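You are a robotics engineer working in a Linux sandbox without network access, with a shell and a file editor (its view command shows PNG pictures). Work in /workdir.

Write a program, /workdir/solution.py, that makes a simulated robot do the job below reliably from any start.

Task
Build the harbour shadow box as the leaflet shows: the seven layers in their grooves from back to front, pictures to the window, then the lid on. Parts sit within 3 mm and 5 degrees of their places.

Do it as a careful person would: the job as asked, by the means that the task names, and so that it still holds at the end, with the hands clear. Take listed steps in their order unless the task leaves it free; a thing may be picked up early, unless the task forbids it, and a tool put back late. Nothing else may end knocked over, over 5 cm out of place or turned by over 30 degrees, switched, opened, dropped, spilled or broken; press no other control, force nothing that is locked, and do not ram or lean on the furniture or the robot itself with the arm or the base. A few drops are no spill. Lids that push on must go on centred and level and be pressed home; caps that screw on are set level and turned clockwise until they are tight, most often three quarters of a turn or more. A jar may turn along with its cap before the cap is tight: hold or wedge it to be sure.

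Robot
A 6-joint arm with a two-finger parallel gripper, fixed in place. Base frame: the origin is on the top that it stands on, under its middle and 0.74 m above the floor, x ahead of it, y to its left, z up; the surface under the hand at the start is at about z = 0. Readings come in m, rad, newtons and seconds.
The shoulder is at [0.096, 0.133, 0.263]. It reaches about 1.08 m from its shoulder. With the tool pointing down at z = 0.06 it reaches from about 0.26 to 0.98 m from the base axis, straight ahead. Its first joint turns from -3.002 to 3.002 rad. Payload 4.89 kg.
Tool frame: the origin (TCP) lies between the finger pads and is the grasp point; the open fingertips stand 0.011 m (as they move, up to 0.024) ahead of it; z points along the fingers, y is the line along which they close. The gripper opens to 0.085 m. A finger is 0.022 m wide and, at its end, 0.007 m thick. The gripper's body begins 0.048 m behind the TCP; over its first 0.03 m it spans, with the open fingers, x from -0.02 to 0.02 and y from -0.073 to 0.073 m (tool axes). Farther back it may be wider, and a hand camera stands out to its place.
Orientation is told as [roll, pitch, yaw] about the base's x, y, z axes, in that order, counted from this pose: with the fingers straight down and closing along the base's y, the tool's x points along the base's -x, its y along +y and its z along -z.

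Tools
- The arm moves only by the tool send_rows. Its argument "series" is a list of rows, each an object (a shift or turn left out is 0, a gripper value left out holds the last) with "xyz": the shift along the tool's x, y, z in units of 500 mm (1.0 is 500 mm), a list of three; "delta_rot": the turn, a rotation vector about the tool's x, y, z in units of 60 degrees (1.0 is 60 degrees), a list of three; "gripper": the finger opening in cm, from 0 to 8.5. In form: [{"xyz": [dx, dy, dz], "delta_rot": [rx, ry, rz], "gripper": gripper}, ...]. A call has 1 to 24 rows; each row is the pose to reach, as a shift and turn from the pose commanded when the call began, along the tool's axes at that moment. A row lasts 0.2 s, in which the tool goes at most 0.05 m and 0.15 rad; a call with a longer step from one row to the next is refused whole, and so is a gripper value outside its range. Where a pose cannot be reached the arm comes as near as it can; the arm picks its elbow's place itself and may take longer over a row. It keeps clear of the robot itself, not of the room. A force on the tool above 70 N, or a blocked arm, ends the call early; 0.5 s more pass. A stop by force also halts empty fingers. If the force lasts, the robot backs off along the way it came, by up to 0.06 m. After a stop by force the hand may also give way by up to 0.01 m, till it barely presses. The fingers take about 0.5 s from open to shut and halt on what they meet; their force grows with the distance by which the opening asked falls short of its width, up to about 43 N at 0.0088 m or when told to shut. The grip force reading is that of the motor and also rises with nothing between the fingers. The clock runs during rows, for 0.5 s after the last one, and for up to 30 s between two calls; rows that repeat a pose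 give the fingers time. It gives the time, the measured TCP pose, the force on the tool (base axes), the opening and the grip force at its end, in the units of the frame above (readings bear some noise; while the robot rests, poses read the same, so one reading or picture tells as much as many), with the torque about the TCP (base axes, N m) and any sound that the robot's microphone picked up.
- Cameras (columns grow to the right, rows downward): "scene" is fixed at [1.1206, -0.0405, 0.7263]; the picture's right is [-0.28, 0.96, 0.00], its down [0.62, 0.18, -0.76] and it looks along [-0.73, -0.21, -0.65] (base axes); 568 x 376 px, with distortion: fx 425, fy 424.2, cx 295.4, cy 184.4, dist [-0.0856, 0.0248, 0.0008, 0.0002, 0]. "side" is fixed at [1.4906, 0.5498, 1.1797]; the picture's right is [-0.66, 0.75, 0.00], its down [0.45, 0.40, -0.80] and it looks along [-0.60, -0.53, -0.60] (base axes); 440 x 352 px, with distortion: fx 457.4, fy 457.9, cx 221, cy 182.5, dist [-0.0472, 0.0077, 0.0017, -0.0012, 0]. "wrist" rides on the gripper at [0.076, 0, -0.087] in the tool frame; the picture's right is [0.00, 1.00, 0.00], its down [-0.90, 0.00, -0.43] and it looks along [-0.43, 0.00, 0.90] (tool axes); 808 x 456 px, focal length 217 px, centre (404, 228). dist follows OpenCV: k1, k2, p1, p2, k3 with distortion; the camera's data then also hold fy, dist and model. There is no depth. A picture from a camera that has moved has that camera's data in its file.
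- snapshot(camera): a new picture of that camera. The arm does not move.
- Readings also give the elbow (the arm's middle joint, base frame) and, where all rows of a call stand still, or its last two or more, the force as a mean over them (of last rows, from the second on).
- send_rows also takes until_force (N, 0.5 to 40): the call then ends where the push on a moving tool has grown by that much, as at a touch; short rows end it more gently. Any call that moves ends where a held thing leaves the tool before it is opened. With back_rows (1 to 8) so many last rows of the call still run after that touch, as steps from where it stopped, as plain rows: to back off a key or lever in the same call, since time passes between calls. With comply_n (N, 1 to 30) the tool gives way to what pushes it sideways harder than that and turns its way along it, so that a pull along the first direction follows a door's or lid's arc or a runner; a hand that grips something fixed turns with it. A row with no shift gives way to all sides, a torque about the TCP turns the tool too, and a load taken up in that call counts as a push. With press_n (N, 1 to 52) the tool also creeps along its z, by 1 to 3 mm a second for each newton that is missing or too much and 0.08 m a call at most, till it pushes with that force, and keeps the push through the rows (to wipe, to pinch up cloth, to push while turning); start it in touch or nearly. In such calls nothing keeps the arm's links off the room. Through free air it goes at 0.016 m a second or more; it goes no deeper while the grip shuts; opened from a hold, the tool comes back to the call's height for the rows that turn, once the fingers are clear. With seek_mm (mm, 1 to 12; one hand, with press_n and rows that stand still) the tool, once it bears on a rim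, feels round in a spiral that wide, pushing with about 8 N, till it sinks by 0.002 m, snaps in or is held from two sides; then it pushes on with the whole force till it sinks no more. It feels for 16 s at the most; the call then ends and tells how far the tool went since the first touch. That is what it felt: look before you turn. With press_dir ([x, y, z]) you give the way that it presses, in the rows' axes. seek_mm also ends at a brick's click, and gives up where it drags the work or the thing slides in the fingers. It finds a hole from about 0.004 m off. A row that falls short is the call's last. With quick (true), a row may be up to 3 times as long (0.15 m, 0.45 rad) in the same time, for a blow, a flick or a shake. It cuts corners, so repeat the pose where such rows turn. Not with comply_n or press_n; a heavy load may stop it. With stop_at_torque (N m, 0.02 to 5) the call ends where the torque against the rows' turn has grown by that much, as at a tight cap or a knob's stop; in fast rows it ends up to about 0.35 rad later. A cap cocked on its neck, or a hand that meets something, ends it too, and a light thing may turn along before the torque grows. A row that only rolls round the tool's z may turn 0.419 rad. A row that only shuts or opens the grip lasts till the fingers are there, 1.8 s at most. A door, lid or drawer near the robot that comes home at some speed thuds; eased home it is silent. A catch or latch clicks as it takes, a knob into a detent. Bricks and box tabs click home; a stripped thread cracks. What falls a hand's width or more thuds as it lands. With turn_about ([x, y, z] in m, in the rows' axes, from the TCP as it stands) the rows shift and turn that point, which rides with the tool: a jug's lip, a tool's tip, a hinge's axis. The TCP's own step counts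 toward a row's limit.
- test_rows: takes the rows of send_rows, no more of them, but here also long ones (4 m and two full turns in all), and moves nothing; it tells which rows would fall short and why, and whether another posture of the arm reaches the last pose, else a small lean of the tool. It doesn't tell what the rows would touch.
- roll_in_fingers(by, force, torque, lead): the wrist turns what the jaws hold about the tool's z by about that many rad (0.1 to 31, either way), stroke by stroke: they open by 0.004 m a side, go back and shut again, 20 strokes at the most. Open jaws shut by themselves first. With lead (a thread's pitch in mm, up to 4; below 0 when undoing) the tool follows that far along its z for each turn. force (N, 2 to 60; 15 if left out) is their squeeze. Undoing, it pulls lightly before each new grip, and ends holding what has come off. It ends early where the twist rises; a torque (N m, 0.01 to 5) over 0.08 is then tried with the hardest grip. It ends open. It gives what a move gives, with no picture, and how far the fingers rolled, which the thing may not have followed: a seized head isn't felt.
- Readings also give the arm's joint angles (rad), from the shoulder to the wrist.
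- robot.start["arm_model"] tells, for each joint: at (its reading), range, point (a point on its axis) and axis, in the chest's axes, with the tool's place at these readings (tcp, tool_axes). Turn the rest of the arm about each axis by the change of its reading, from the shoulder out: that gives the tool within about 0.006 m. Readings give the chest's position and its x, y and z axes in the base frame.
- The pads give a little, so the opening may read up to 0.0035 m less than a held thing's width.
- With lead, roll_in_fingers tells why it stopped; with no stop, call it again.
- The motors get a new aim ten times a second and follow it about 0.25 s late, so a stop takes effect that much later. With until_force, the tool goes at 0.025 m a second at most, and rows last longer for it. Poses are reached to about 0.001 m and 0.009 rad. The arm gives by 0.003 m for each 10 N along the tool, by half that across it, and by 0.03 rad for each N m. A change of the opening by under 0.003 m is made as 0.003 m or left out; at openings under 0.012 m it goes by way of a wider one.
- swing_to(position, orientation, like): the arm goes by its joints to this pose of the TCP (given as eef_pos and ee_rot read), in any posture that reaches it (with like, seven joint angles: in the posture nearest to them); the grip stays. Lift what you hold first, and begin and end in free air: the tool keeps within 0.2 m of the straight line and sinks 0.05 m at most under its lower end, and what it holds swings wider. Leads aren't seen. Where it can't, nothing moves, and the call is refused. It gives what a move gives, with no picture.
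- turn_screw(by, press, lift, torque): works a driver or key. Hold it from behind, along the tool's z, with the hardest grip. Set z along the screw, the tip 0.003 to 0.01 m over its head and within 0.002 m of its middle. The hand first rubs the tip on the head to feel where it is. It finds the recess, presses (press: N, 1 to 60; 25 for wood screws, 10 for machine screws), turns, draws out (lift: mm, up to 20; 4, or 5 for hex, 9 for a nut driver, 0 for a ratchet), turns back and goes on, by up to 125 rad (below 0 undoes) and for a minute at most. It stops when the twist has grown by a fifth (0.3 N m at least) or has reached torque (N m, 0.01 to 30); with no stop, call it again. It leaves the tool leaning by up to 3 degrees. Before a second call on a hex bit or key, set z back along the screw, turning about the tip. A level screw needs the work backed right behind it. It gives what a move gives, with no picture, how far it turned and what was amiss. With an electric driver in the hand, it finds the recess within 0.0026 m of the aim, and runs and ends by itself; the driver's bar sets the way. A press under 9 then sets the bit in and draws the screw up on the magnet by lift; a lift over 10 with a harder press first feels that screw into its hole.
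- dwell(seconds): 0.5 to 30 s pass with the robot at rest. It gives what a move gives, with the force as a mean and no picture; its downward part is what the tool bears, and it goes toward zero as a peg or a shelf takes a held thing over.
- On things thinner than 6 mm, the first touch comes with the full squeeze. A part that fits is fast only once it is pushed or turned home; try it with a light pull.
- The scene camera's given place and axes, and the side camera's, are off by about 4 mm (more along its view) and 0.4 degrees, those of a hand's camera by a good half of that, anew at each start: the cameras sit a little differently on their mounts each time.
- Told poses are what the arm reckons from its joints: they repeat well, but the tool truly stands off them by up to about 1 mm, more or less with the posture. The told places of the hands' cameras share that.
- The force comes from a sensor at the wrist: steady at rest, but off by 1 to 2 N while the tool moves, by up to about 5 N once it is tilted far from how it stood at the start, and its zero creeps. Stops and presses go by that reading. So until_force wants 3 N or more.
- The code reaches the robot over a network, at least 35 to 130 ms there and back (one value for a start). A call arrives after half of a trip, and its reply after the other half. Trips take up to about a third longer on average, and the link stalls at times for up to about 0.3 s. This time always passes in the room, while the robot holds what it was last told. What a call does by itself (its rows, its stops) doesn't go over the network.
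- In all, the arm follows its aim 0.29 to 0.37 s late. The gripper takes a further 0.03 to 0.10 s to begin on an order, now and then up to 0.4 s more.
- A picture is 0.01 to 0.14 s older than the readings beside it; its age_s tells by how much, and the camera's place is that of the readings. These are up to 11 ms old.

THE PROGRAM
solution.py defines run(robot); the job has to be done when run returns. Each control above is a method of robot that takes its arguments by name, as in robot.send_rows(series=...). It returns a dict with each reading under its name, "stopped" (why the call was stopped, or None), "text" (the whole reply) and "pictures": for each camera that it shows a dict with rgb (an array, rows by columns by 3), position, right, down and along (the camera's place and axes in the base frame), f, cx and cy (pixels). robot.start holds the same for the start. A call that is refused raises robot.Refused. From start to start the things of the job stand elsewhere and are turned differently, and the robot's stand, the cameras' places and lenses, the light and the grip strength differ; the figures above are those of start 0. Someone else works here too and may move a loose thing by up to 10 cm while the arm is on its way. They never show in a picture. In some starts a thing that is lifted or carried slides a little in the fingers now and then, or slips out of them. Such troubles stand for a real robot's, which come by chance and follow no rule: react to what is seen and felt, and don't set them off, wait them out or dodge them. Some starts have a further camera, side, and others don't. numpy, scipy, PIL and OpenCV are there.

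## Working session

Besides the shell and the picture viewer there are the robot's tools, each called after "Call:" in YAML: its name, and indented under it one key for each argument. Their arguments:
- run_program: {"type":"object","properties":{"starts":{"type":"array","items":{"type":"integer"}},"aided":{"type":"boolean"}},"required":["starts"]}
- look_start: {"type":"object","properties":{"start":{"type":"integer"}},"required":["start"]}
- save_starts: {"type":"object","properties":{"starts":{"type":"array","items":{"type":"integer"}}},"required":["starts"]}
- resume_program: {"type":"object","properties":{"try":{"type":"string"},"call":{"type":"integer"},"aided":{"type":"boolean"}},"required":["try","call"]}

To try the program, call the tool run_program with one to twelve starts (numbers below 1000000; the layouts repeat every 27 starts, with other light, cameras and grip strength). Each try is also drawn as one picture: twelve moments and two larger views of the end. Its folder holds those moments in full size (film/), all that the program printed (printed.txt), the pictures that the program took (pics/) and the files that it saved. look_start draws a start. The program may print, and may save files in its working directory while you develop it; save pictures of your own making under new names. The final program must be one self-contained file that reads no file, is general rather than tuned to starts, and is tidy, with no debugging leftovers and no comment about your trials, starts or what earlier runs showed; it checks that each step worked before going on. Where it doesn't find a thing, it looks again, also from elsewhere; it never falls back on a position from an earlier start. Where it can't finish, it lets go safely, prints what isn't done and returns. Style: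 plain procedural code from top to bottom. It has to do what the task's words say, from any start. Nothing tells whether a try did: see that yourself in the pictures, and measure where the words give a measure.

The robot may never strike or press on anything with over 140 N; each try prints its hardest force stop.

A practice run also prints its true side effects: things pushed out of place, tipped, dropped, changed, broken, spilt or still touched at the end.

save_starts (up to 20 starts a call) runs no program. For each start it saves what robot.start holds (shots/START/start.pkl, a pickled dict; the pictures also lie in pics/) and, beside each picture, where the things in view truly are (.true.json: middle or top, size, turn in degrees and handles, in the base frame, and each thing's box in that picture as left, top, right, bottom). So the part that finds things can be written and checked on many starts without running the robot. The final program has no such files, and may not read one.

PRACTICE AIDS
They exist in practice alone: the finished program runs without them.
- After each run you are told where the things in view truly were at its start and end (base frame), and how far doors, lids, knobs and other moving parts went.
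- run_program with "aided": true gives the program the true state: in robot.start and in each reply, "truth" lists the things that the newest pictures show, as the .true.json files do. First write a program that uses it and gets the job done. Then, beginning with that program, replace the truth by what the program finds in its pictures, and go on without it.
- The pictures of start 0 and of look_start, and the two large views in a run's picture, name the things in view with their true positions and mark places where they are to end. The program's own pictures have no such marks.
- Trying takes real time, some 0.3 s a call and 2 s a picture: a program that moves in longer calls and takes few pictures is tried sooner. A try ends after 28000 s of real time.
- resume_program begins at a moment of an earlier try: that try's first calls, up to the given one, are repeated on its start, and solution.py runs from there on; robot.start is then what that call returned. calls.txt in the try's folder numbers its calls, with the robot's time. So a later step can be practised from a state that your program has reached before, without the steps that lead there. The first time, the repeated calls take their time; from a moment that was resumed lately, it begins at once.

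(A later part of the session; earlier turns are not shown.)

```bash
cd /workdir && cat src/45_fallen_finding.py src/50_layers.py
```

```text
def changes_in(job, view, first, gone):
    """For each pixel of a view: whether it can be compared with the first view from there, and how new it is."""
    rows, columns = np.indices(view.free.shape)
    rays = np.dstack([(np.dstack([columns, rows]) - view.centre) / view.focal, np.ones(rows.shape)])
    pixels = project(first, placed(view.pose, 0.35 * rays))
    before, now = (np.log(cv2.GaussianBlur(rgb, (0, 0), 0.7) + 12)
                   for rgb in (read(first.rgb, pixels), view.rgb.astype(np.float32)))
    before += np.median((now - before)[view.free > 0], axis=0)
    change = now - np.clip(now, cv2.erode(before, None), cv2.dilate(before, None))
    shade = change.mean(axis=2, keepdims=True)
    news = np.clip((np.linalg.norm(change - 0.75 * shade, axis=2) - 0.03) / 0.07, 0, 1)
    known = view.free.copy()
    for name in gone:
        outline = project(view, placed(job.homes[name], 1.04 * LAYER_LINES[:, 0])).astype(np.int32)
        cv2.fillConvexPoly(known, outline, 0)
        cv2.polylines(known, [outline], True, 0, 4)
    return np.dstack([known, known * news]).astype(np.float32)


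def share_new(views, maps, points):
    """The share of the views' evidence that says that something new is at these groups of points."""
    known, new = np.moveaxis(sum(read(image, project(view, points)) for view, image in zip(views, maps)).mean(axis=-2), -1, 0)
    return new / (known + 0.5)


def frame_is_new(views, maps, name, places, axes, margin):
    """For each pose: how far the layer's frame there would be new, and what lies beside it would not."""
    lines, outward = layer_edges(name)
    frame, beside = (spread(lines + aside * outward[:, None], 5, 0.1).reshape(-1, 3) for aside in (-0.005, margin))
    own, other = (share_new(views, maps, places[:, None] + points @ axes.transpose(0, 2, 1)) for points in (frame, beside))
    return own - 0.7 * other


def best_of_each_kind(places, axes, scores, count, alike):
    """The indices of the best poses, with only so many of those that are alike."""
    kept = []
    for k in np.argsort(-scores):
        near = (np.linalg.norm(places[kept] - places[k], axis=1) < 0.02) & (np.abs((axes[kept] * axes[k]).sum(1)).min(1) > 0.9)
        kept += [k] * int(near.sum() < alike)
        if len(kept) == count:
            break
    return kept


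def search_news(job, name, views, maps):
    """Poses at which the layer would explain what is new in the views."""
    chance, count = np.random.default_rng(), 30000
    spots = np.concatenate([plane_grid(job.mat[0][0], job.mat[1][0] + 0.15, height, 0.008).reshape(-1, 3)
                            for height in np.arange(0.002, 0.2, 0.008)])
    weight = share_new(views, maps, spots[:, None]).astype(float) ** 4
    axes = Rotation.from_euler("ZXY", chance.uniform(0, 2 * np.pi, (count, 3)) * (chance.random((count, 3)) < [1, 1, 0.4])).as_matrix()
    on_frame = chance.choice(spread(LAYER_LINES, 20).reshape(-1, 3), count)
    places = chance.choice(spots, count, p=weight / weight.sum()) - (axes @ on_frame[..., None])[..., 0]
    for keep, size in ((3000, 0.014), (1200, 0.009), (600, 0.005), (300, 0.003), (300, 0.0015)):
        soft = softened(views, 400 * size), [cv2.GaussianBlur(image, (0, 0), 200 * size) for image in maps]

        def score(places, axes):
            lines = places[:, None, None] + layer_edges(name)[0] @ axes.transpose(0, 2, 1)[:, None]
            return frame_is_new(*soft, name, places, axes, 0.003 + size) + (size < 0.01 and outline_score(soft[0], lines, count=6))

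        scores = score(places, axes)
        best = best_of_each_kind(places, axes, scores, keep, 8)
        places, axes, scores = places[best], axes[best], scores[best]
        for _ in range(24):
            flips = chance.choice(FLIPS, len(places), p=(0.82, 0.06, 0.06, 0.06))
            tried = places + chance.normal(0, 0.6 * size, places.shape), turn(chance.normal(0, 10 * size, places.shape)) @ axes @ flips
            results = score(*tried)
            better = results > scores
            places[better], axes[better], scores[better] = tried[0][better], tried[1][better], results[better]
    return [(places[k], axes[k]) for k in best_of_each_kind(places, axes, scores, 16, 1)]


def fallen_guesses(job, name, views, gone):
    """Poses of a layer's outline that is new in these views from the first views' places, the likeliest first."""
    maps = [changes_in(job, view, first, gone) for view, first in zip(views, job.first_views)]
    news = [SimpleNamespace(**{**vars(view), "slopes": view.slopes * cv2.dilate((image[..., 1] > 0.4 * image[..., 0] - 0.1).astype(np.uint8), np.ones((5, 5)))[..., None]})
            for view, image in zip(views, maps)]
    boxes = surroundings(job, name)
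    found = []
    for guess in search_news(job, name, news, maps):
        layer, share = fit_pose(news, guess, partial(layer_model, name=name), [0.006] * 3 + [0.1] * 3, (6, 4, 2.5, 1.5), [BASE_PLATE, *case_walls(job)])
        gap = gaps_to(placed(layer, spread(LAYER_LINES, 20, 0)), boxes).min()
        region = frame_is_new(views, maps, name, layer[0][None], layer[1][None], 0.004)[0]
        found.append((share + region - 30 * max(abs(gap) - 0.005, 0), layer, share, region, gap))
    return sorted(found, key=lambda item: -item[0])


# ---------------------------------------------------------------- the layers

def grip_on_layer(job):
    """The tool's pose in the axes of a layer that it holds, with the camera on the robot's side of the case."""
    axes = FINGERS_DOWN if job.case[1][0, 0] > 0 else turn(UP * np.pi) @ FINGERS_DOWN
    return UP * (LAYER_HEIGHT / 2 + FINGERTIPS - GRIP_DEPTH), axes


def holds_layer(job):
    return 0.001 < job.reply["gripper_width"] < 0.0031


def look_at_layer(job, name, layer):
    """The layer's pose from two close views; None where it isn't there."""
    top = placed(layer, UP * LAYER_HEIGHT / 2)
    axes = tool_axes(wrist_yaw(layer[1] @ grip_on_layer(job)[1]))
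    views = [look_from(job, top + axes @ [-0.055, side, -0.107], axes)
             for side in sorted((-0.06, 0.06), key=lambda side: side * (top - job.aim[0]) @ axes[:, 1])]
    layer, share = fit_pose(views, layer, standing_model, [0.004, 0.004, 0.001, 0.03, 0.003, 0.02], (7, 3, 1.5), obstacles(job))
    front, back = face_colours(job, views, layer)
    note("close", name, layer[0], turn_between(np.eye(3), layer[1]), share, front, back, paint_gap(front, back, name))
    return layer if share > 0.55 and paint_gap(front, back, name) < 0.55 else None


def locate_layer(job, name):
    """Looks where the layer was last seen, then all over the mat."""
    for attempt in range(3):
        layer = look_at_layer(job, name, job.layers[name]) if name in job.layers else None
        if layer is not None:
            job.layers[name] = layer
            return layer
        job.layers = find_standing_layers(job, survey(job, 0.025 * attempt), job.todo[:-1])
    raise GiveUp(f"the {name} layer was not found")


def take_layer(job, layer):
    """Grips the layer by its top bar and lifts it over the height of the case's rim."""
    grasp = chained(layer, grip_on_layer(job))
    grasp = grasp[0], tool_axes(wrist_yaw(grasp[1]))
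    if move(job, *way_to(job, raised(grasp, GRIP_DEPTH + 0.012), CLEAR_HEIGHT), grip=0.025):
        return False
    if move(job, grasp, until_force=5):
        return False
    set_grip(job, 0)
    if not holds_layer(job):
        set_grip(job, 0.025)
        return False
    job.taken_from = grasp
    return not move(job, raised(grasp, 0.02), step=0.01) and holds_layer(job)


def over_case(job, held, y, bottom, swing=0.0):
    """The tool's pose that has a held layer at this place in the case, its bottom edge this far above the rim."""
    return chained(chained(job.case, (np.array([0, y, bottom + LAYER_HEIGHT / 2]), turn(UP * swing))), held)


def slide_in_fingers(job, view, held):
    """How far the layer lies from where the hand is thought to hold it, checked against two more backgrounds."""
    slides = [measure_held(view, chained(tool_pose(job), inverse(held)))]
    if slides[0] is not None and abs(slides[0][0]) < 0.0015 and abs(slides[0][2]) < 0.003:
        return np.zeros(3)
    position, axes = job.aim
    for swing in (0.55, -1.0):
        if move(job, (position, turn(UP * swing) @ axes), rests=1):
            break
        slides.append(measure_held(snapshot(job), chained(tool_pose(job), inverse(held))))
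    note("slides", *slides)
    return np.median([np.zeros(3) if slide is None else slide for slide in slides], axis=0)


def lower_into_groove(job, held, groove):
    """Dips the layer into the opening askew, where it has room, squares it up and lowers it into its groove."""
    y = (groove - 3) * GROOVE_PITCH
    entry = np.clip(y, -0.02, 0.02)
    release = over_case(job, held, y, SEATED_TOP - LAYER_HEIGHT + GRIP_DEPTH + (0.010 if groove in (0, 6) else 0.004))
    trouble = (move(job, over_case(job, held, entry, 0.018, ENTRY_SWING))
               or move(job, over_case(job, held, entry, -0.0035, ENTRY_SWING), until_force=3.5)
               or move(job, over_case(job, held, y, -0.0035), step=0.003, turn_step=0.05)
               or move(job, release, until_force=8))
    note("lowered", trouble, job.reply["eef_pos"], job.reply["ft_force"], job.reply["torque"])
    return job.aim[0][2] < release[0][2] + 0.015


def insert_layer(job, groove):
    """Carries the held layer to its groove and lets it go there, unless it slips from the fingers before."""
    held = grip_on_layer(job)
    entry = np.clip((groove - 3) * GROOVE_PITCH, -0.02, 0.02)
    for attempt, aside in enumerate(((0, 0), (0, 0), (0.0015, 0.001), (-0.0015, -0.001), (0, 0))):
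        if attempt and holds_layer(job):
            held = grip_anew(job, held, upright_on_rim(job, held)[0])
        hover = over_case(job, held, entry, 0.018, ENTRY_SWING)
        if not holds_layer(job) or move(job, *way_to(job, hover, hover[0][2]), step=0.035, rests=1) == "slip":
            return
        view = snapshot(job)
        slide = slide_in_fingers(job, view, held)
        if not holds_layer(job):
            return
        if case_has_shifted(job, view) or abs(slide[2]) > 0.003 and not attempt:
            continue
        held = held[0] - slide * [1, 0, 0], held[1]
        if lower_into_groove(job, (held[0] + [*aside, 0], held[1]), groove):
            set_grip(job, 0.012)
            return
    raise GiveUp("a layer would not go into its groove")


def is_seated(job, name, groove):
    """Whether the layer's painted top edge shows at the height of a seated one all along its groove."""
    y = (groove - 3) * GROOVE_PITCH
    axes = job.case[1] @ grip_on_layer(job)[1]
    view = look_from(job, placed(job.case, [0, y - 0.04, 0.075]) - 0.05 * axes[:, 0], axes)
    if case_has_shifted(job, view):
        return is_seated(job, name, groove)
    shares = []
    for aside in np.arange(-0.0015, 0.0016, 0.0005):
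        edge = placed(job.case, [[x, y + aside, SEATED_TOP] for x in np.linspace(-0.066, 0.066, 30)])
        edge = edge[in_sight(view, edge)]
        own, behind = (read(view.rgb, project(view, edge - back * job.case[1][:, 1])) / job.wood for back in (0, 0.0025))
        painted = [colour_gap(colour, PAINTS[name], 0) < 0.3 for colour in own]
        shares.append(np.mean(painted & (np.linalg.norm(own - behind, axis=1) > 0.2)))
    note("seated", name, np.round(shares, 2))
    return max(shares) > 0.7


def install_layer(job, name, groove):
    for _ in range(5):
        if take_layer(job, locate_layer(job, name)):
            insert_layer(job, groove)
        if job.reply["gripper_width"] < 0.005:
            set_grip(job, 0.012)
        near_case = np.linalg.norm((job.aim[0] - job.case[0])[:2]) < 0.08
        if near_case and is_seated(job, name, groove):
            return
    raise GiveUp(f"the {name} layer could not be put in")
```

```bash
cd /workdir && cat src/55_fallen.py src/60_lid.py src/90_run.py dev/devnote.py dev/build.sh
```

```text
# ---------------------------------------------------------------- layers that have fallen

def case_walls(job):
    walls = [np.vstack([outer, inner - UP * CASE_HEIGHT]) for outer, inner in zip(RIM_LINES[:4], RIM_LINES[4:])]
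    return [(placed(job.case, (wall.max(0) + wall.min(0)) / 2), job.case[1], np.ptp(wall, axis=0) / 2) for wall in walls]


def surroundings(job, name):
    """Boxes for all that the hand has to keep off while it takes up the named layer."""
    mat, half = job.mat
    wall = placed(job.leaflet, [0, LEAFLET_HEIGHT / 2, 0]), turn(UP * yaw_of(job.leaflet[1]))
    boxes = [BASE_PLATE, (-UP, np.eye(3), np.array([3, 3, 1])), (*at_height(mat, 0), np.array([*half + 0.005, MAT_THICKNESS])),
             (*raised(job.case, -CASE_HEIGHT), np.array([CASE_LENGTH / 2 + 0.008, CASE_DEPTH / 2 + 0.008, 0.008])),
             (placed(job.leaflet, -0.1 * UP), job.leaflet[1], np.array([LEAFLET_WIDTH / 2, LEAFLET_HEIGHT / 2, 0.1])),
             (placed(wall, [0, 0.52, 0]), wall[1], np.array([3, 0.5, 3])), *case_walls(job)]
    for groove, other in enumerate(PAINTS):
        if other not in job.todo:
            boxes.append(layer_box(chained(job.case, (np.array([0, (groove - 3) * GROOVE_PITCH, SEATED_TOP - LAYER_HEIGHT / 2]), np.eye(3)))))
        elif other != name and other in job.layers:
            boxes.append(layer_box(job.layers[other], 0.008))
    boxes += [(at_height(home, MAT_THICKNESS + STAND_SIZE[2] / 2)[0], turn(UP * yaw_of(home[1])), STAND_SIZE / 2) for home in job.homes.values()]
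    if job.lid:
        boxes += [(*raised(job.lid, -LID_TOP / 2), np.array([CASE_LENGTH, CASE_DEPTH, LID_TOP]) / 2),
                  (*job.lid, np.array([0.012, 0.012, KNOB_HEIGHT]))]
    return boxes


def gaps_to(points, boxes):
    return np.min([gap_to(points, box) for box in boxes], axis=0)


def hand_room(tools, boxes):
    """The least gaps that the fingers and the rest of the hand have to the boxes, over these poses of the tool."""
    gaps = gaps_to(np.array([placed(tool, np.vstack([FINGER_POINTS, HAND_BALLS[:, :3]])) for tool in tools]), boxes)
    return gaps[:, :len(FINGER_POINTS)].min(), (gaps[:, len(FINGER_POINTS):] - HAND_BALLS[:, 3]).min()


def tool_at(tips, closing, pointing):
    return tips - FINGERTIPS * pointing, np.stack([np.cross(closing, pointing), closing, pointing], axis=1)


def bar_grips(name, layer):
    """Grips on a frame's bar by its two cut edges, one finger dipping into the opening."""
    upper = np.array([0, np.sign(layer[1][2, 1]), 0])
    for (x, z), lean, dip, flip in product(BARS.get(name, SIDE_BARS + TOP_BAR), np.radians(np.arange(-56, 57, 8)),
                                           (0.007, 0.002), (1, -1)):
        if dip > 0.005 or abs(lean) < 0.15:
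            closing = flip * np.eye(3)[0 if abs(x) > 0.05 else 2]
            pointing = turn(closing * lean) @ -upper
            lowest = np.sign(lean) * np.cross(closing, pointing) * np.sign(np.cross(closing, pointing) @ -upper * lean)
            slope = abs(np.tan(lean)) + 1e-6
            wetted = min(dip / slope, 0.022 / cos(lean) - dip * slope) + dip * slope
            corner = np.array([x, 0, z]) + upper * (LAYER_THICKNESS / 2 - dip) \
                + unit(lowest - upper * (lowest @ upper)) * (wetted / 2 - dip * slope)
            held = tool_at(corner - 0.011 * lowest, closing, pointing)
            grasp = chained(layer, held)
            yield SimpleNamespace(by_bar=True, held=held, path=[grasp], ajar=False, finger_room=0.001 if dip > 0.005 else -0.001,
                                  cost=1.0 + 0.4 * abs(lean) + 0.3 * (dip < 0.005), place=(x, z))


def face_grips(layer):
    """Grips on the faces at the top edge or a side edge. Where the hand has no room along the layer, it comes at
    a tilt, and on the path its lower finger raises the layer about a hinge edge until it lies along the fingers."""
    upper = np.array([0, np.sign(layer[1][2, 1]), 0])
    middles = LAYER_LINES.mean(axis=1)
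    lowest = placed(layer, middles)[:, 2].argmin()
    pad = np.array([(x, 0, FINGERTIPS - back) for x in (-0.011, 0, 0.011) for back in np.arange(0, 0.03, 0.001)])
    flat = abs(layer[1][2, 1]) > 0.9
    for edge, slant, overlap, flip in product((1, 2, 3), np.radians(np.arange(-60, 61, 15)), (0.014, 0.01), (1, -1)):
        hinge = (edge + 2) % 4 if flat else lowest
        pointing = turn(upper * slant) @ -LAYER_OUTWARD[edge]
        if pointing[2] > 0.01:
            continue
        for spot in spread(LAYER_LINES[edge], 9, 0.14):
            held = tool_at(spot + pointing * overlap, flip * upper, pointing)
            covered = placed(held, pad)
            spans = (covered[gap_to(covered, layer_box(ORIGIN)) < 0] - spot) @ LAYER_OUTWARD[hinge]
            for tilt in np.radians(np.arange(0, 51 if hinge != edge else 1, 10)):
                axis = np.cross(upper, LAYER_OUTWARD[hinge]) * tilt
                low, high = np.tan(tilt) * np.array([spans.min(), spans.max()])
                if high - low > AJAR - 0.007:
                    break
                ajar = tilt > 0 and not flat
                aside, stays = (low, AJAR / 2 - 0.001) if ajar else ((low + high) / 2, 0)
                path = [chained(layer, (middles[hinge] + turn(axis * share) @ (spot - middles[hinge])
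                                        + turn(axis) @ (held[0] - spot + upper * (aside * (1 - share) + stays - 0.003 * (ajar and not share))),
                                        turn(axis) @ held[1]))
                        for share in ((0, 0.1, 0.5, 1) if tilt else (0,))]
                yield SimpleNamespace(by_bar=False, held=held, path=path, ajar=ajar, finger_room=0.001, place=edge,
                                      cost=1.5 * (edge != 2) + 0.3 * (tilt > 0) + 1.2 * tilt + 0.6 * abs(slant)
                                      + 0.3 * (overlap < 0.012) + 4 * np.linalg.norm(spot - middles[edge]) + 0.1 * (held[1][0, 0] > 0))


def outward_case(job):
    """The case's pose, turned if need be so that its length points away from the robot."""
    return job.case[0], job.case[1] @ turn(UP * np.pi * (job.case[1][0, 0] < 0))


def flat_on_rim(job, held):
    """The tool's pose that lays a layer held by a bar on the case's rim, its top edge jutting out."""
    upper = -np.sign(held[1][1, 2])
    axes = turn(UP * -0.58) @ np.array([[-upper, 0, 0], [0, 0, 1], [0, upper, 0]])
    return chained(chained(outward_case(job), (np.array([0.025, 0.034, LAYER_THICKNESS / 2]), axes)), held)


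def upright_on_rim(job, held):
    """The tool's poses that stand a layer held by its faces across the case's rim, the handiest first."""
    poses = [chained(chained(job.case, (UP * LAYER_HEIGHT / 2, turn(UP * swing))), held)
             for swing in (0.95, -0.95, np.pi + 0.95, np.pi - 0.95)]
    return sorted(poses, key=lambda pose: abs(wrist_yaw(pose[1]) - 0.2))


def walk_to_top(held):
    """The tool's way, in a layer's axes, from a grip on its faces to the middle of its top edge."""
    closing = np.array([0, np.sign(held[1][1, 1]), 0])
    x, _, z = placed(held, UP * FINGERTIPS)
    corner = np.array([np.sign(x) * (LAYER_WIDTH / 2 - 0.02), 0, LAYER_HEIGHT / 2 - 0.02])
    path = [backed(held, -0.008), tool_at(corner, closing, unit(-UP - [np.sign(x), 0, 0])),
            tool_at(UP * (LAYER_HEIGHT / 2 - GRIP_DEPTH), closing, -UP)]
    return path if LAYER_WIDTH / 2 - abs(x) < LAYER_HEIGHT / 2 - z else path[2:]


def backed(tool, distance):
    return tool[0] - distance * tool[1][:, 2], tool[1]


def way_round(start, end, pivot=np.zeros(3)):
    """Up, across by way of fingers down, and down again; on high the tool turns about the pivot, given in its axes."""
    first, last = (tool_axes(wrist_yaw(pose[1])) for pose in (start, end))
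    turns = [start[1], turn(turn_between(start[1], first) / 2) @ start[1], first,
             tool_axes((wrist_yaw(first) + wrist_yaw(last)) / 2), last, turn(turn_between(last, end[1]) / 2) @ last, end[1]]
    places = np.linspace(placed(start, pivot), placed(end, pivot), len(turns)) * [1, 1, 0] + UP * TURNING_HEIGHT
    return [(place - axes @ pivot, axes) for place, axes in zip(places, turns)] + [end]


def arm_is_clear(job, tool, boxes, held=None):
    """Whether elbow and wrist keep off the surroundings, and a held layer keeps off the arm."""
    joints = joint_places(job, tool)
    links = spread(np.array([joints[[1, 3]], joints[[3, 4]]]), 8).reshape(-1, 3)
    return (joints[3, 0] > ELBOW_LIMIT and gaps_to(np.vstack([joints[4:6], links[8:]]), boxes).min() > 0.06
            and (held is None or gap_to(links, layer_box(chained(tool, inverse(held)))).min() > 0.085))


def can_carry(job, grip, boxes):
    """Whether the arm can take a layer with this grip, bring it to its rest on the rim and go on from there."""
    reach = way_round(job.aim, grip.start) + [grip.path[0]]
    carry = [grip.path[-1]] + way_round(grip.path[-1], grip.rest, inverse(grip.held)[0])
    onward = [nudged(grip.rest, np.array([0, 0, 0, 0, 0, roll])) for roll in (0.2, -0.2)]
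    if not grip.by_bar:
        onward += [chained(chained(grip.rest, inverse(grip.held)), tool) for tool in walk_to_top(grip.held)]
    return (hand_room(onward, boxes)[1] > 0.003 and all(arm_is_clear(job, tool, boxes) for tool in reach[:3:-1])
            and all(arm_is_clear(job, tool, boxes, grip.held) for tool in carry[::-1]) and in_reach(job, *reach, *carry, *onward))


def plan_grip(job, name, layer, failed):
    """The easiest grip that the arm can reach with the hand clear of everything."""
    boxes = surroundings(job, name)
    grips = []
    for grip in (*bar_grips(name, layer), *face_grips(layer)):
        grasp = grip.path[0]
        if grasp[1][2, 2] > 0.1 or not -3.6 < wrist_yaw(grasp[1]) < 1.85:
            continue
        grip.start = backed(grasp, 0.035)
        fingers, hand = hand_room([backed(grasp, back) for back in (0.02, 0.01, 0)] + [grip.start], boxes)
        if fingers > grip.finger_room and hand > 0.002:
            descent = [raised(grip.start, height) for height in np.arange(0.015, 0.12, 0.015)]
            hand = min(hand, hand_room([grasp], [layer_box(layer)])[1], *hand_room(descent, boxes + [layer_box(layer)]),
                       hand_room(grip.path[-1:], boxes)[1])
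            grip.cost += 60 * max(0.012 - hand, 0) + 60 * max(0.004 - fingers, 0) + 0.6 * failed.count(grip.place)
            grip.room = fingers, hand
            grips += [grip] * int(hand > 0.002)
    for k, grip in enumerate(sorted(grips, key=lambda grip: grip.cost)[:200]):
        for grip.rest in [flat_on_rim(job, grip.held)] if grip.by_bar else upright_on_rim(job, grip.held):
            if can_carry(job, grip, boxes):
                note("RECOVER grip", len(grips), k, "bar" if grip.by_bar else len(grip.path), np.array(grip.place), grip.cost, np.array(grip.room) * 1000, placed(grip.held, UP * FINGERTIPS), grip.held[1][:, 2], grip.path[0][1][:, 2], wrist_yaw(grip.path[0][1]), wrist_yaw(grip.rest[1]))
                return grip
    raise GiveUp(f"the {name} layer lies where the hand cannot get at it")


def way_clear(job, name, tool, held):
    """The short shift after which a held layer can be lifted straight up with the least brushing against things."""
    boxes = surroundings(job, name)
    outline = placed(chained(tool, inverse(held)), spread(LAYER_LINES, 30, 0).reshape(-1, 3))
    shifts = np.concatenate([plane_grid((0, 0), 0.048, lift, 0.008).reshape(-1, 3) for lift in (0.006, 0.02)])

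    def brushing(shift):
        steps = [shift * share for share in np.linspace(0.2, 1, 5)] + [shift + UP * lift for lift in np.arange(0.01, 0.13, 0.01)]
        gaps = gaps_to(outline + np.array(steps)[:, None], boxes).min(axis=1)
        room = np.array(hand_room([(tool[0] + step, tool[1]) for step in steps], boxes))
        return np.maximum(0.004 - gaps, 0).sum() + 10 * np.maximum(0.004 - room, 0).sum() + 0.2 * np.linalg.norm(shift)

    return min(shifts, key=brushing)


def take_up(job, name, grip):
    """Takes a fallen layer with this grip and brings it over the case's rim."""
    if move(job, *way_round(job.aim, grip.start), grip=AJAR, step=0.03, turn_step=0.1):
        return False
    trouble = move(job, backed(grip.path[0], -0.005 * (grip.finger_room < 0)), until_force=3.5)
    short = (grip.path[0][0] - job.aim[0]) @ job.aim[1][:, 2]
    note("RECOVER at grasp", trouble, short * 1000, job.reply["ft_force"])
    if short > 0.006:
        return False
    if move(job, *grip.path[1:], **({"until_force": 4} if grip.ajar else {"grip": 0, "step": 0.02})):
        return False
    if grip.by_bar:
        grip.held = backed(grip.held, short)
    before = job.aim
    move(job, grip=0, rests=8, comply_n=3)
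    job.aim, width = tool_pose(job), job.reply["gripper_width"]
    note("RECOVER shut", width, job.reply["ft_force"], job.reply["torque"], (job.aim[0] - before[0]) * 1000, turn_between(before[1], job.aim[1]))
    if not (0.007 < width < 0.017 if grip.by_bar else 0.001 < width < 0.006):
        return False
    clear = job.aim[0] + way_clear(job, name, job.aim, grip.held), job.aim[1]
    note("RECOVER clear", (clear[0] - job.aim[0]) * 1000)
    if move(job, clear, raised(clear, 0.02), until_force=6):
        return False
    carry = way_round(job.aim, raised(grip.rest, 0.03), inverse(grip.held)[0])
    return not move(job, *carry, step=0.03, turn_step=0.1) and job.reply["gripper_width"] > 0.001


def back_off(job):
    """Opens the fingers a little, draws them back and brings the hand upright above everything."""
    set_grip(job, AJAR)
    out = backed(job.aim, 0.03)
    move(job, out, step=0.015)
    move(job, *way_round(out, (at_height(out, TURNING_HEIGHT)[0], tool_axes(wrist_yaw(out[1]))))[:3], step=0.03)


def lay_on_rim(job, grip):
    rest = flat_on_rim(job, grip.held)
    trouble = move(job, raised(rest, -0.004), until_force=3.5)
    note("RECOVER laid", trouble, (job.aim[0] - rest[0]) * 1000, job.reply["ft_force"], job.reply["torque"])
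    back_off(job)
    return chained(rest, inverse(grip.held))


def grip_anew(job, held, rest):
    """Stands the layer on the case's rim, which levels it, and slides the loosened fingers to the middle of its top edge.

    Gives the tool's new pose in the layer's axes.
    """
    walk = walk_to_top(held)
    if (move(job, *way_to(job, raised(rest, 0.03), rest[0][2] + 0.03), step=0.02) != "slip"
            and move(job, raised(rest, -0.004), until_force=5) != "slip"):
        note("RECOVER stood", (job.aim[0] - rest[0]) * 1000, job.reply["ft_force"], job.reply["torque"])
        set_grip(job, 0.006)
        move(job, *(chained(chained(rest, inverse(held)), tool) for tool in walk), step=0.01, turn_step=0.08)
        set_grip(job, 0)
    return walk[-1]


# ---------------------------------------------------------------- the lid

def holds_lid(job):
    return 0.015 < job.reply["gripper_width"] < 0.03


def look_at_lid(job, lid):
    """The lid's pose from two close views; None where it isn't there."""
    outward = np.arctan2(lid[0][1], lid[0][0])
    yaw = (yaw_of(lid[1]) - outward + np.pi / 2) % np.pi - np.pi / 2 + outward
    axes = tool_axes(yaw, LID_LEANS[0])
    spots = [lid[0] + turn(UP * yaw) @ [0.07, side, 0] for side in (-0.03, 0.03)]
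    views = [look_from(job, *at_height((spot, axes), max(CLEAR_HEIGHT, lid[0][2] + 0.08))) for spot in spots]
    boxes = obstacles(job) if lid[0][2] < job.case[0][2] - 0.02 else []
    lid, share = fit_pose(views, lid, lid_model, [0.004, 0.004, 0.003, 0.02, 0.02, 0.03], (6, 3, 1.5), boxes)
    note("lid close", lid[0], turn_between(np.eye(3), lid[1]), share)
    return lid if share > 0.45 and knob_shows(views, lid, boxes) else None


def locate_lid(job):
    for attempt in range(3):
        lid = job.lid and look_at_lid(job, job.lid)
        if lid is not None:
            return lid
        job.lid = find_lid(job, survey(job, 0.025 * attempt))
    raise GiveUp("the lid was not found")


def way_out(job, lid, tool):
    """The shortest level shift that takes the lid from under the robot's base plate and keeps it off the case."""
    outline = placed(lid, spread(LID_LINES, 12, 0).reshape(-1, 3))
    shifts = plane_grid((0, 0), 0.2, 0.0, 0.01).reshape(-1, 3)
    for shift in shifts[np.argsort(np.linalg.norm(shifts, axis=1))]:
        swept = outline + np.linspace(0, 1, 12)[:, None, None] * shift
        if gap_to(swept[-1] * [1, 1, 0] + UP * BASE_PLATE[0][2], BASE_PLATE).min() > 0.009 and (
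                np.linalg.norm(shift) < 0.005 or
                gap_to(swept, case_box(job.case)).min() > 0.02
                and elbow_is_clear(job, at_height((tool[0] + shift, tool[1]), CLEAR_HEIGHT + 0.02))
                and in_reach(job, (tool[0] + shift, tool[1]))):
            note("way out", shift)
            return shift
    raise GiveUp("the lid cannot be got from under the robot's base")


def take_lid(job, lid):
    """Grips the lid by its knob and lifts it. Gives the tool's pose in the lid's axes, or None."""
    yaw = (yaw_of(lid[1]) + np.pi / 2) % np.pi - np.pi / 2
    for lean in LID_LEANS:
        axes = tool_axes(yaw, lean)
        grasp = placed(lid, UP * (0.004 + 0.011 * np.sin(lean))) - FINGERTIPS * axes[:, 2], axes
        if in_reach(job, *(raised(grasp, height) for height in (0.15, 0.1, 0.05, 0, -0.005))):
            break
    else:
        raise GiveUp("the lid is out of reach")
    if move(job, *way_to(job, raised(grasp, 0.035), CLEAR_HEIGHT), grip=0.045, step=0.03):
        return None
    move(job, grasp, until_force=6)
    set_grip(job, 0)
    if not holds_lid(job):
        set_grip(job, 0.045)
        return None
    job.taken_from = grasp
    held = chained(inverse(lid), tool_pose(job))
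    lifted = raised(grasp, 0.03)
    return None if move(job, lifted, (lifted[0] + way_out(job, lid, lifted), axes), step=0.012) else held


def set_lid_on_case(job, held):
    """Lowers the held lid into the opening, presses it home and lets go."""
    lid = chained(job.aim, inverse(held))
    flip = turn(UP * np.pi * (lid[1][:, 0] @ job.case[1][:, 0] < 0))
    seat = chained(job.case, (UP * (LID_TOP - LID_PLUG), flip))
    hover = raised(chained(seat, held), 0.03)
    if move(job, *way_to(job, hover, hover[0][2]), step=0.03, rests=1) or not holds_lid(job):
        return
    view = snapshot(job)
    lid, share = fit_pose([view], chained(tool_pose(job), inverse(held)), lid_model,
                          [0.003, 0.001, 0.003, 0.002, 0.004, 0.02], (8, 4, 1.5))
    seen = chained(inverse(lid), tool_pose(job))
    note("lid in hand", (seen[0] - held[0]) * 1000, turn_between(held[1], seen[1]), share)
    if share > 0.4:
        held = seen
    home = chained(seat, held)
    if move(job, raised(home, 0.012), step=0.02):
        return
    move(job, raised(home, -0.008), until_force=10)
    note("lid down", (tool_pose(job)[0] - home[0]) * 1000, job.reply["ft_force"], job.reply["torque"])
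    job.lid = seat
    set_grip(job, 0.045)


def install_lid(job):
    for _ in range(5):
        held = take_lid(job, locate_lid(job))
        if held:
            set_lid_on_case(job, held)
        if job.reply["gripper_width"] < 0.04:
            set_grip(job, 0.045)
        lid = look_at_lid(job, job.lid)
        if lid is not None:
            corners = placed(inverse(job.case), placed(lid, LID_LINES[:, 0]))
            misses = np.abs(corners) - [CASE_LENGTH / 2, CASE_DEPTH / 2, LID_TOP - LID_PLUG]
            note("lid misses", misses.T * 1000)
            if np.abs(misses).max() < 0.0028:
                return
    raise GiveUp("the lid could not be put on")


# ---------------------------------------------------------------- the job

def let_go_safely(job):
    """Sets whatever is in the fingers down where it was taken from."""
    if job.taken_from and (holds_layer(job) or holds_lid(job)):
        move(job, *way_to(job, raised(job.taken_from, 0.03), job.taken_from[0][2] + 0.16), step=0.03)
        move(job, job.taken_from, until_force=4)
        set_grip(job, job.reply["gripper_width"] + 0.02)


def run(robot):
    job = SimpleNamespace(robot=robot, reply=robot.start, mount=np.zeros(6), taken_from=None, searches=0,
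                          todo=[*PAINTS, "lid"])
    job.aim = tool_pose(job)
    try:
        set_grip(job, 0.025)
        find_parts(job, find_case(job))
        for groove, name in enumerate(PAINTS):
            install_layer(job, name, groove)
            job.todo.remove(name)
        install_lid(job)
        print("The shadow box is built.")
    except (GiveUp, robot.Refused) as trouble:
        let_go_safely(job)
        print(f"Stopped: {trouble}. Not done: {', '.join(job.todo)}.")
    move(job, at_height(job.aim, max(job.aim[0][2], LOOK_HEIGHT)))


def note(*items):
    with open("log.txt", "a") as f:
        print(f"[{CLOCK[0]:.0f}|{CLOCK[1]}|{CLOCK[2]}]", *[np.array2string(np.asarray(x), precision=4, suppress_small=True, max_line_width=200) if isinstance(x, (np.ndarray, list)) else round(float(x), 3) if isinstance(x, (float, np.floating)) else x for x in items], file=f)


CLOCK = [0.0, 0, 0]
_run = run


class Spy:
    def __init__(self, robot):
        self._robot = robot
        self.start = robot.start
        self.Refused = robot.Refused

    def __getattr__(self, name):
        def call(**kw):
            r = getattr(self._robot, name)(**kw)
            CLOCK[1] += 1
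            if name == "snapshot":
                CLOCK[2] += 1
            CLOCK[0] = r.get("time_s", CLOCK[0])
            if name == "send_rows" and (r["stopped"] or "out of reach" in r["text"]):
                note("STOP", r["eef_pos"], r["ee_rot"], r["ft_force"], r["gripper_width"], r["grip_force"], (r["stopped"] or "reach " + r["text"][r["text"].index("out of reach"):].replace("\n", " ") + str(r["joint angles"]))[:60 if r["stopped"] else 300])
            if name == "test_rows" and "fall short" in r["text"]:
                note("TEST", len(kw["series"]), r["text"].replace("\n", " ")[:130])
            if "leant" in r.get("text", "") or r.get("elbow", [0])[0] < -0.08:
                note("Error LEANT", r["eef_pos"], r["elbow"], [l for l in r["text"].splitlines() if "leant" in l])
            return r
        return call


def run(robot):
    import traceback
    try:
        _run(Spy(robot))
    except Exception:
        note(traceback.format_exc())
        print("EXCEPTION")


def save_state(job, tag="state"):
    import pickle
    keep = {k: v for k, v in vars(job).items() if k not in ("robot", "reply")}
    pickle.dump((CLOCK[1], keep), open(f"{tag}_{CLOCK[1]}.pkl", "wb"))


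def true_of(job, name, camera="scene"):
    for cam in (camera, "wrist"):
        for t in job.robot.snapshot(camera=cam).get("truth", []):
            if name in t["name"]:
                return t


def self_drop(job, rng, groove):
    held = grip_on_layer(job)
    hover = over_case(job, held, 0, 0.018, ENTRY_SWING)
    start = job.aim
    top = at_height(start, hover[0][2])
    rows = [raised(start, (top[0][2] - start[0][2]) * k / 4) for k in range(1, 5)]
    n = int(np.linalg.norm(hover[0] - top[0]) / 0.035) + 1
    rows += [(top[0] + (hover[0] - top[0]) * k / n, turn(turn_between(top[1], hover[1]) * k / n) @ top[1]) for k in range(1, n + 1)]
    at = int(rng.choice([1, 2, 2, 3, 3, 4, 4, 5, 6, 7, 8, 9, 10]))
    series = rows_for(job, rows[:min(at + 3, len(rows))])
    for k, row in enumerate(series):
        row["gripper"] = 0 if k < min(at, len(series) - 1) else 0.7
    job.reply = job.robot.send_rows(series=series)
    job.aim = tool_pose(job)
    note("SELF DROP row", at)
#!/bin/bash
cd /workdir
cat src/*.py dev/devnote.py $1 > solution.py
python3 -m py_compile solution.py && wc -l solution.py
rm -rf __pycache__
```

```bash
cd /workdir && cat dev/x5.py dev/x7.py dev/drops.py dev/t30.py dev/off.py dev/lg.sh dev/rep.py dev/ed.py; ls runs | tail -30; nproc; free -g
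```

```text
def TP(t):
    R = turn(UP * np.radians(t["yaw"])) @ turn([np.radians(t["tilt"]), 0, 0])
    return np.array(t["centre"], float), np.stack([-R[:, 0], R[:, 2], R[:, 1]], 1)


def truth_all(job):
    T = {}
    for cam in ("scene", "wrist"):
        for t in job.robot.snapshot(camera=cam)["truth"]:
            T[t["name"].replace(" layer", "").replace("shadow box ", "")] = t
    return T


def tell(job, name, tag, held=None):
    t = truth_all(job).get(name)
    note("TRUE", tag, t and (t["centre"], t["yaw"], t["tilt"], t["foot_top_z"]))
    if t and held is not None:
        want = chained(tool_pose(job), inverse(held))
        note("   off", (np.array(t["centre"]) - want[0]) @ want[1] * 1000)
    return t


def _run(robot):
    job = SimpleNamespace(robot=robot, reply=robot.start, mount=np.zeros(6), taken_from=None, searches=0, todo=[*PAINTS, "lid"])
    job.aim = tool_pose(job)
    move(job, (np.array([0.55, -0.25, 0.42]), FINGERS_DOWN if robot.start['time_s'] < 150 else job.aim[1]))
    T = truth_all(job)
    job.case = np.array(T["case"]["centre"]) + [0, 0.0005, 0.0685], np.eye(3)
    M = job.case[0] - [0, .04, 0]; M[2] = 0.066
    job.mat = ((np.array([M[0], M[1], 0.009]), np.eye(3)), np.array([.325, .155]))
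    job.layers = {n: (M + [x, y, 0], np.eye(3)) for n, x, y in (('sun', -.225, -.131), ('surf', -.225, -.069), ('boat', -.225, -.006), ('cliff', .225, -.126), ('kelp', .225, -.046), ('cloud', .225, .034), ('whale', .225, .114))}
    job.fixtures = [(*at_height(p, 0.017), np.array([.083, .008, .008])) for p in job.layers.values()]
    job.layers.update({n: TP(T[n]) for n in PAINTS if n in T})
    job.lid = (np.array([M[0] - .225, M[1] + .095, 0.021]), np.eye(3))
    a = turn([np.radians(30), 0, 0]); foot = np.array([M[0], M[1] - 0.172, 0.005])
    job.fixtures.append((foot + a @ [0, -0.1, 0.15], a, np.array([.26, .1, .15])))
    job.fixtures.append((foot + [0, -0.65, 0], np.eye(3), np.array([2, .5, 2])))
    for groove, name in enumerate(("sun", "cloud")):
        layer = job.layers[name]
        if name == 'sun' and robot.start['time_s'] > 150:
            job.todo.remove(name)
            continue
        for attempt in range(3):
            grip = plan_grip(job, name, layer, [])
            ok = take_up(job, name, grip)
            tell(job, name, f"taken {ok}", grip.held)
            if not ok:
                return
            if grip.by_bar:
                layer = lay_on_rim(job, grip)
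                note("laid at", layer[0])
                layer = TP(tell(job, name, "laid"))
                continue
            held = grip_anew(job, grip.held, grip.rest)
            tell(job, name, "anew", held)
            break
        hover = over_case(job, held, -0.02, 0.018, ENTRY_SWING)
        move(job, *way_to(job, hover, hover[0][2]), rests=1)
        t = tell(job, name, "hover", held)
        want = chained(tool_pose(job), inverse(held))
        held = held[0] - ((np.array(t["centre"]) - want[0]) @ want[1]) * [1, 0, 0], held[1]
        lower_into_groove(job, held, groove)
        set_grip(job, 0.012)
        move(job, at_height(job.aim, 0.3))
        job.todo.remove(name)


def collect(job, names):
    import pickle
    k0 = CLOCK[2]
    set_grip(job, 0.025)
    views = [look_from(job, *old.tool) for old in job.first_views]
    T = {}
    for cam in ("scene", "wrist"):
        for t in job.robot.snapshot(camera=cam)["truth"]:
            T[t["name"].replace(" layer", "").replace("shadow box ", "")] = t
    keep = {k: v for k, v in vars(job).items() if k not in ("robot", "reply")}
    pickle.dump((keep, [SimpleNamespace(**{**vars(v), "slopes": None}) for v in views], {n: T.get(n) for n in names}), open(f"case_{CLOCK[1]}.pkl", "wb"))
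    for n in names:
        t = T.get(n)
        note("TRUE", n, t and (t["centre"], t["yaw"], t["tilt"], t["foot_top_z"]))


def _run(robot):
    job = SimpleNamespace(robot=robot, reply=robot.start, mount=np.zeros(6), taken_from=None, searches=0, todo=[*PAINTS, "lid"])
    job.aim = tool_pose(job)
    rng = np.random.default_rng(int(robot.start["pictures"]["scene"]["rgb"].sum()))
    set_grip(job, 0.025)
    find_parts(job, find_case(job))
    k = int(rng.integers(0, 6))
    dropped = []
    for groove, name in enumerate(PAINTS):
        if groove < k:
            try:
                install_layer(job, name, groove)
            except GiveUp:
                collect(job, [name])
                return
            job.todo.remove(name)
        elif not dropped or abs(job.homes[name][0][0] - job.homes[dropped[0]][0][0]) > 0.2:
            if take_layer(job, locate_layer(job, name)):
                self_drop(job, rng, groove)
            move(job, at_height(job.aim, 0.3))
            dropped.append(name)
            collect(job, dropped)
            if len(dropped) == 2:
                return
exec(open('/workdir/dev/off.py').read())
def load(p):
    keep,views,T=pickle.load(open(p,'rb')); job=SimpleNamespace(**keep)
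    for v in views: v.slopes=slopes_of(v.rgb)
    return job,views,T
DROPS=sorted(glob.glob('/workdir/runs/035_*/case*.pkl'),key=lambda p:(p.split('/')[-2],int(p.split('_')[-1][:-4])))
def crop(v,poses,centre,size=60,z=3,img=None):
    c=project(v,np.array(centre)); x0,y0=int(c[0]-size),int(c[1]-size)
    src=v.rgb[:,:,::-1] if img is None else img
    M=np.array([[z,0,-z*x0+(z-1)/2],[0,z,-z*y0+(z-1)/2]],float); im=cv2.warpAffine(np.ascontiguousarray(src),M,(2*size*z,2*size*z),flags=cv2.INTER_CUBIC)
    for p,col in poses:
        for a,b in (project(v,placed(p,LAYER_LINES))-[x0,y0])*z+(z-1)/2: cv2.line(im,tuple(map(int,np.rint(a))),tuple(map(int,np.rint(b))),col,1)
    return im
def TP(t):
    R=turn(UP*np.radians(t['yaw']))@turn([np.radians(t['tilt']),0,0]); return np.array(t['centre'],float),np.stack([-R[:,0],R[:,2],R[:,1]],1)
def near(views,c,n=2): return sorted(range(len(views)),key=lambda k:np.linalg.norm((project(views[k],np.array(c))-[404,150])))[:n]
exec(open('/workdir/dev/drops.py').read())
def desc(p): return np.round(p[0]*1000).astype(int), 'nz %.2f'%abs(p[1][2,1]), 'wz %.2f'%abs(p[1][2,0]), 'yaw %.0f'%(np.degrees(yaw_of(p[1]))%180)
assert np.allclose(layer_edges('boat')[1],[[0,0,-1],[1,0,0],[0,0,1],[-1,0,0],[1,0,0],[0,0,-1],[-1,0,0]]),layer_edges('boat')[1]
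for i in map(int,sys.argv[1:]) if sys.argv[1:] else [i for i in range(len(DROPS)) if i not in (5,6)]:
    job,views,T=load(DROPS[i]); gone=[n for n in PAINTS if n not in job.todo or n in T]
    for n in T: job.layers.pop(n,None)
    n=list(T)[-1]; tr=T[n]
    t=time.time(); res=fallen_guesses(job,n,views,gone); dt=time.time()-t
    f=lambda r: f"{r[0]:.2f}=({r[2]:.2f} {r[3]:.2f} {r[4]*1000:.0f})"
    res=[r for r in res if all(np.linalg.norm(r[1][0]-T[m]['centre'])>.06 for m in T if m!=n)]
    d=np.array([np.linalg.norm(r[1][0]-tr['centre']) for r in res]); k=np.nonzero(d<0.007)[0]
    col=''
    if len(k):
        p=res[k[0]][1]; col=face_colours(job,views,p)
        out=f"#{k[0]} {f(res[k[0]])} d {d[k[0]]*1000:.1f} u {p[1][:,2]@TP(tr)[1][:,2]:.2f} n {p[1][:,1]@TP(tr)[1][:,1]:.2f}"
    else: out=f"MISS {d.min()*1000:.0f}"
    w=[r for j,r in enumerate(res) if j not in k][0]
    print(i,f'{dt:.0f}s',n,tr['tilt'],out,*col,'||',f(w),*desc(w[1])[:1])
import sys,glob,pickle,time,numpy as np,cv2
sys.path.insert(0,'/workdir/dev')
from vis import tile
src=''.join(open(f).read() for f in sorted(glob.glob('/workdir/src/*.py')))
exec(compile(src,'src','exec'),globals())
np.set_printoptions(precision=2,suppress=True,linewidth=160)
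def P(run,n): return pickle.load(open(f'{run}/{n}.pkl','rb'))
def V(run,n,mount=np.zeros(6)): return make_view(P(run,n),True,mount)
def TR(run,ns):
    T={}
    for n in ns:
        for t in P(run,n)['truth']: T[t['name'].replace(' layer','').replace('shadow box ','')]=t
    return T
RUNS=['/workdir/runs/005_start2']+sorted(glob.glob('/workdir/runs/008_*'))
QUIET=[False]
def note(*items):
    if not QUIET[0]: print('   ',*[np.round(x,3) if isinstance(x,(np.ndarray,float,np.floating)) else x for x in items])
import json
from PIL import Image
def PIC(path):
    d=json.load(open(path[:-4]+'.json')); d['rgb']=np.array(Image.open(path).convert('RGB')); return d
def PICS(run,cam='wrist'): return sorted(glob.glob(f'{run}/pics/*_{cam}.png'))[1:]
import re
def MOUNT(run):
    for l in open(run+'/log.txt'):
        if 'calibrated' in l: r=np.array([float(x) for x in re.findall(r'\[([^\]]*)\]',l)[1].split()])/1000
    return r
def SNAP(run,k,m=None):
    ps=[p for p in sorted(glob.glob(run+'/pics/*.png')) if not p.split('/')[-1].startswith('000')]
    p=ps[k-1]; return make_view(PIC(p),'wrist' in p,MOUNT(run) if m is None else m)
def TOOL(v):
    cam=np.array([[0,-.9,-.43],[1,0,0],[0,-.43,.9]]); cam/=np.linalg.norm(cam,axis=0)
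    R=v.told[1]@cam.T; return v.told[0]-R@CAMERA_IN_TOOL,R
#!/bin/bash
for n in "$@"; do for r in /workdir/runs/${n}_*; do echo == $(basename $r); python3 - $r/log.txt <<'PY'
import sys,re
for l in open(sys.argv[1]):
    if 'stopped in row 1: the force' in l: continue
    l=re.sub(r'(\.\d\d\d)\d+',r'\1',l.rstrip()); l=re.sub(r'\s+',' ',l); l=re.sub(r'(\d\.\d)\d\d(?=[ \]])',lambda m:m[0] if m[0][0]=='0' else m[1],l)
    print(l.replace('RECOVER ','').replace('stopped in ','')[:330 if "reach" in l else 170])
PY
done; done
import sys,re,glob
for d in sorted(glob.glob(f'/workdir/runs/{sys.argv[1]}_*')):
    print('==',d.split('/')[-1],open(d+'/printed.txt').read().strip()[-90:]); n=0; last=''
    for l in open(d+'/log.txt'):
        if ' close ' in l and 'lid' not in l: last=l.split()[2]
        if 'lid close' in l: last='lid'
        bad='left the tool' in l or 'slides' in l or 'anew' in l or 'Error' in l or 'lowered touch' in l or ('STOP' in l and 'reach' in l) or l.startswith('  File') or 'RECOVER' in l
        m=re.search(r'seated \w+ \[(.*)\]',l)
        if m and max(map(float,m[1].split()))<0.9: bad=True
        m=re.search(r'lid down \[(.*?)\]',l)
        if m and abs(float(m[1].split()[2]))>2: bad=True
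        if bad:
            n+=1
            if n<int(sys.argv[2]) : print('  ',last,re.sub(r'stopped in row (\d+): the held thing left the tool.*',r'SLIP row \1',l.strip())[:170])
def sub(f,a,b):
    s=open('/workdir/src/'+f).read(); assert a in s,(f,a); open('/workdir/src/'+f,'w').write(s.replace(a,b))
def between(f,a,b,new):
    s=open('/workdir/src/'+f).read(); i=s.index(a); j=s.index(b,i) if b else len(s); open('/workdir/src/'+f,'w').write(s[:i]+new+s[j:])
015_start9
016_start0
017_start0
018_start0
019_start0
020_start0
021_start0
022_start1
023_start3
024_start7
025_start1
026_start3
027_start7
028_start7
029_start7
030_start7
031_start7
032_start8
033_start9
034_start6
035_start30
035_start31
035_start32
035_start33
035_start35
035_start36
035_start37
035_start38
035_start39
035_start40
2
               total        used        free      shared  buff/cache   available
Mem:               3           0           3           0           0           3
Swap:              0           0           0
```

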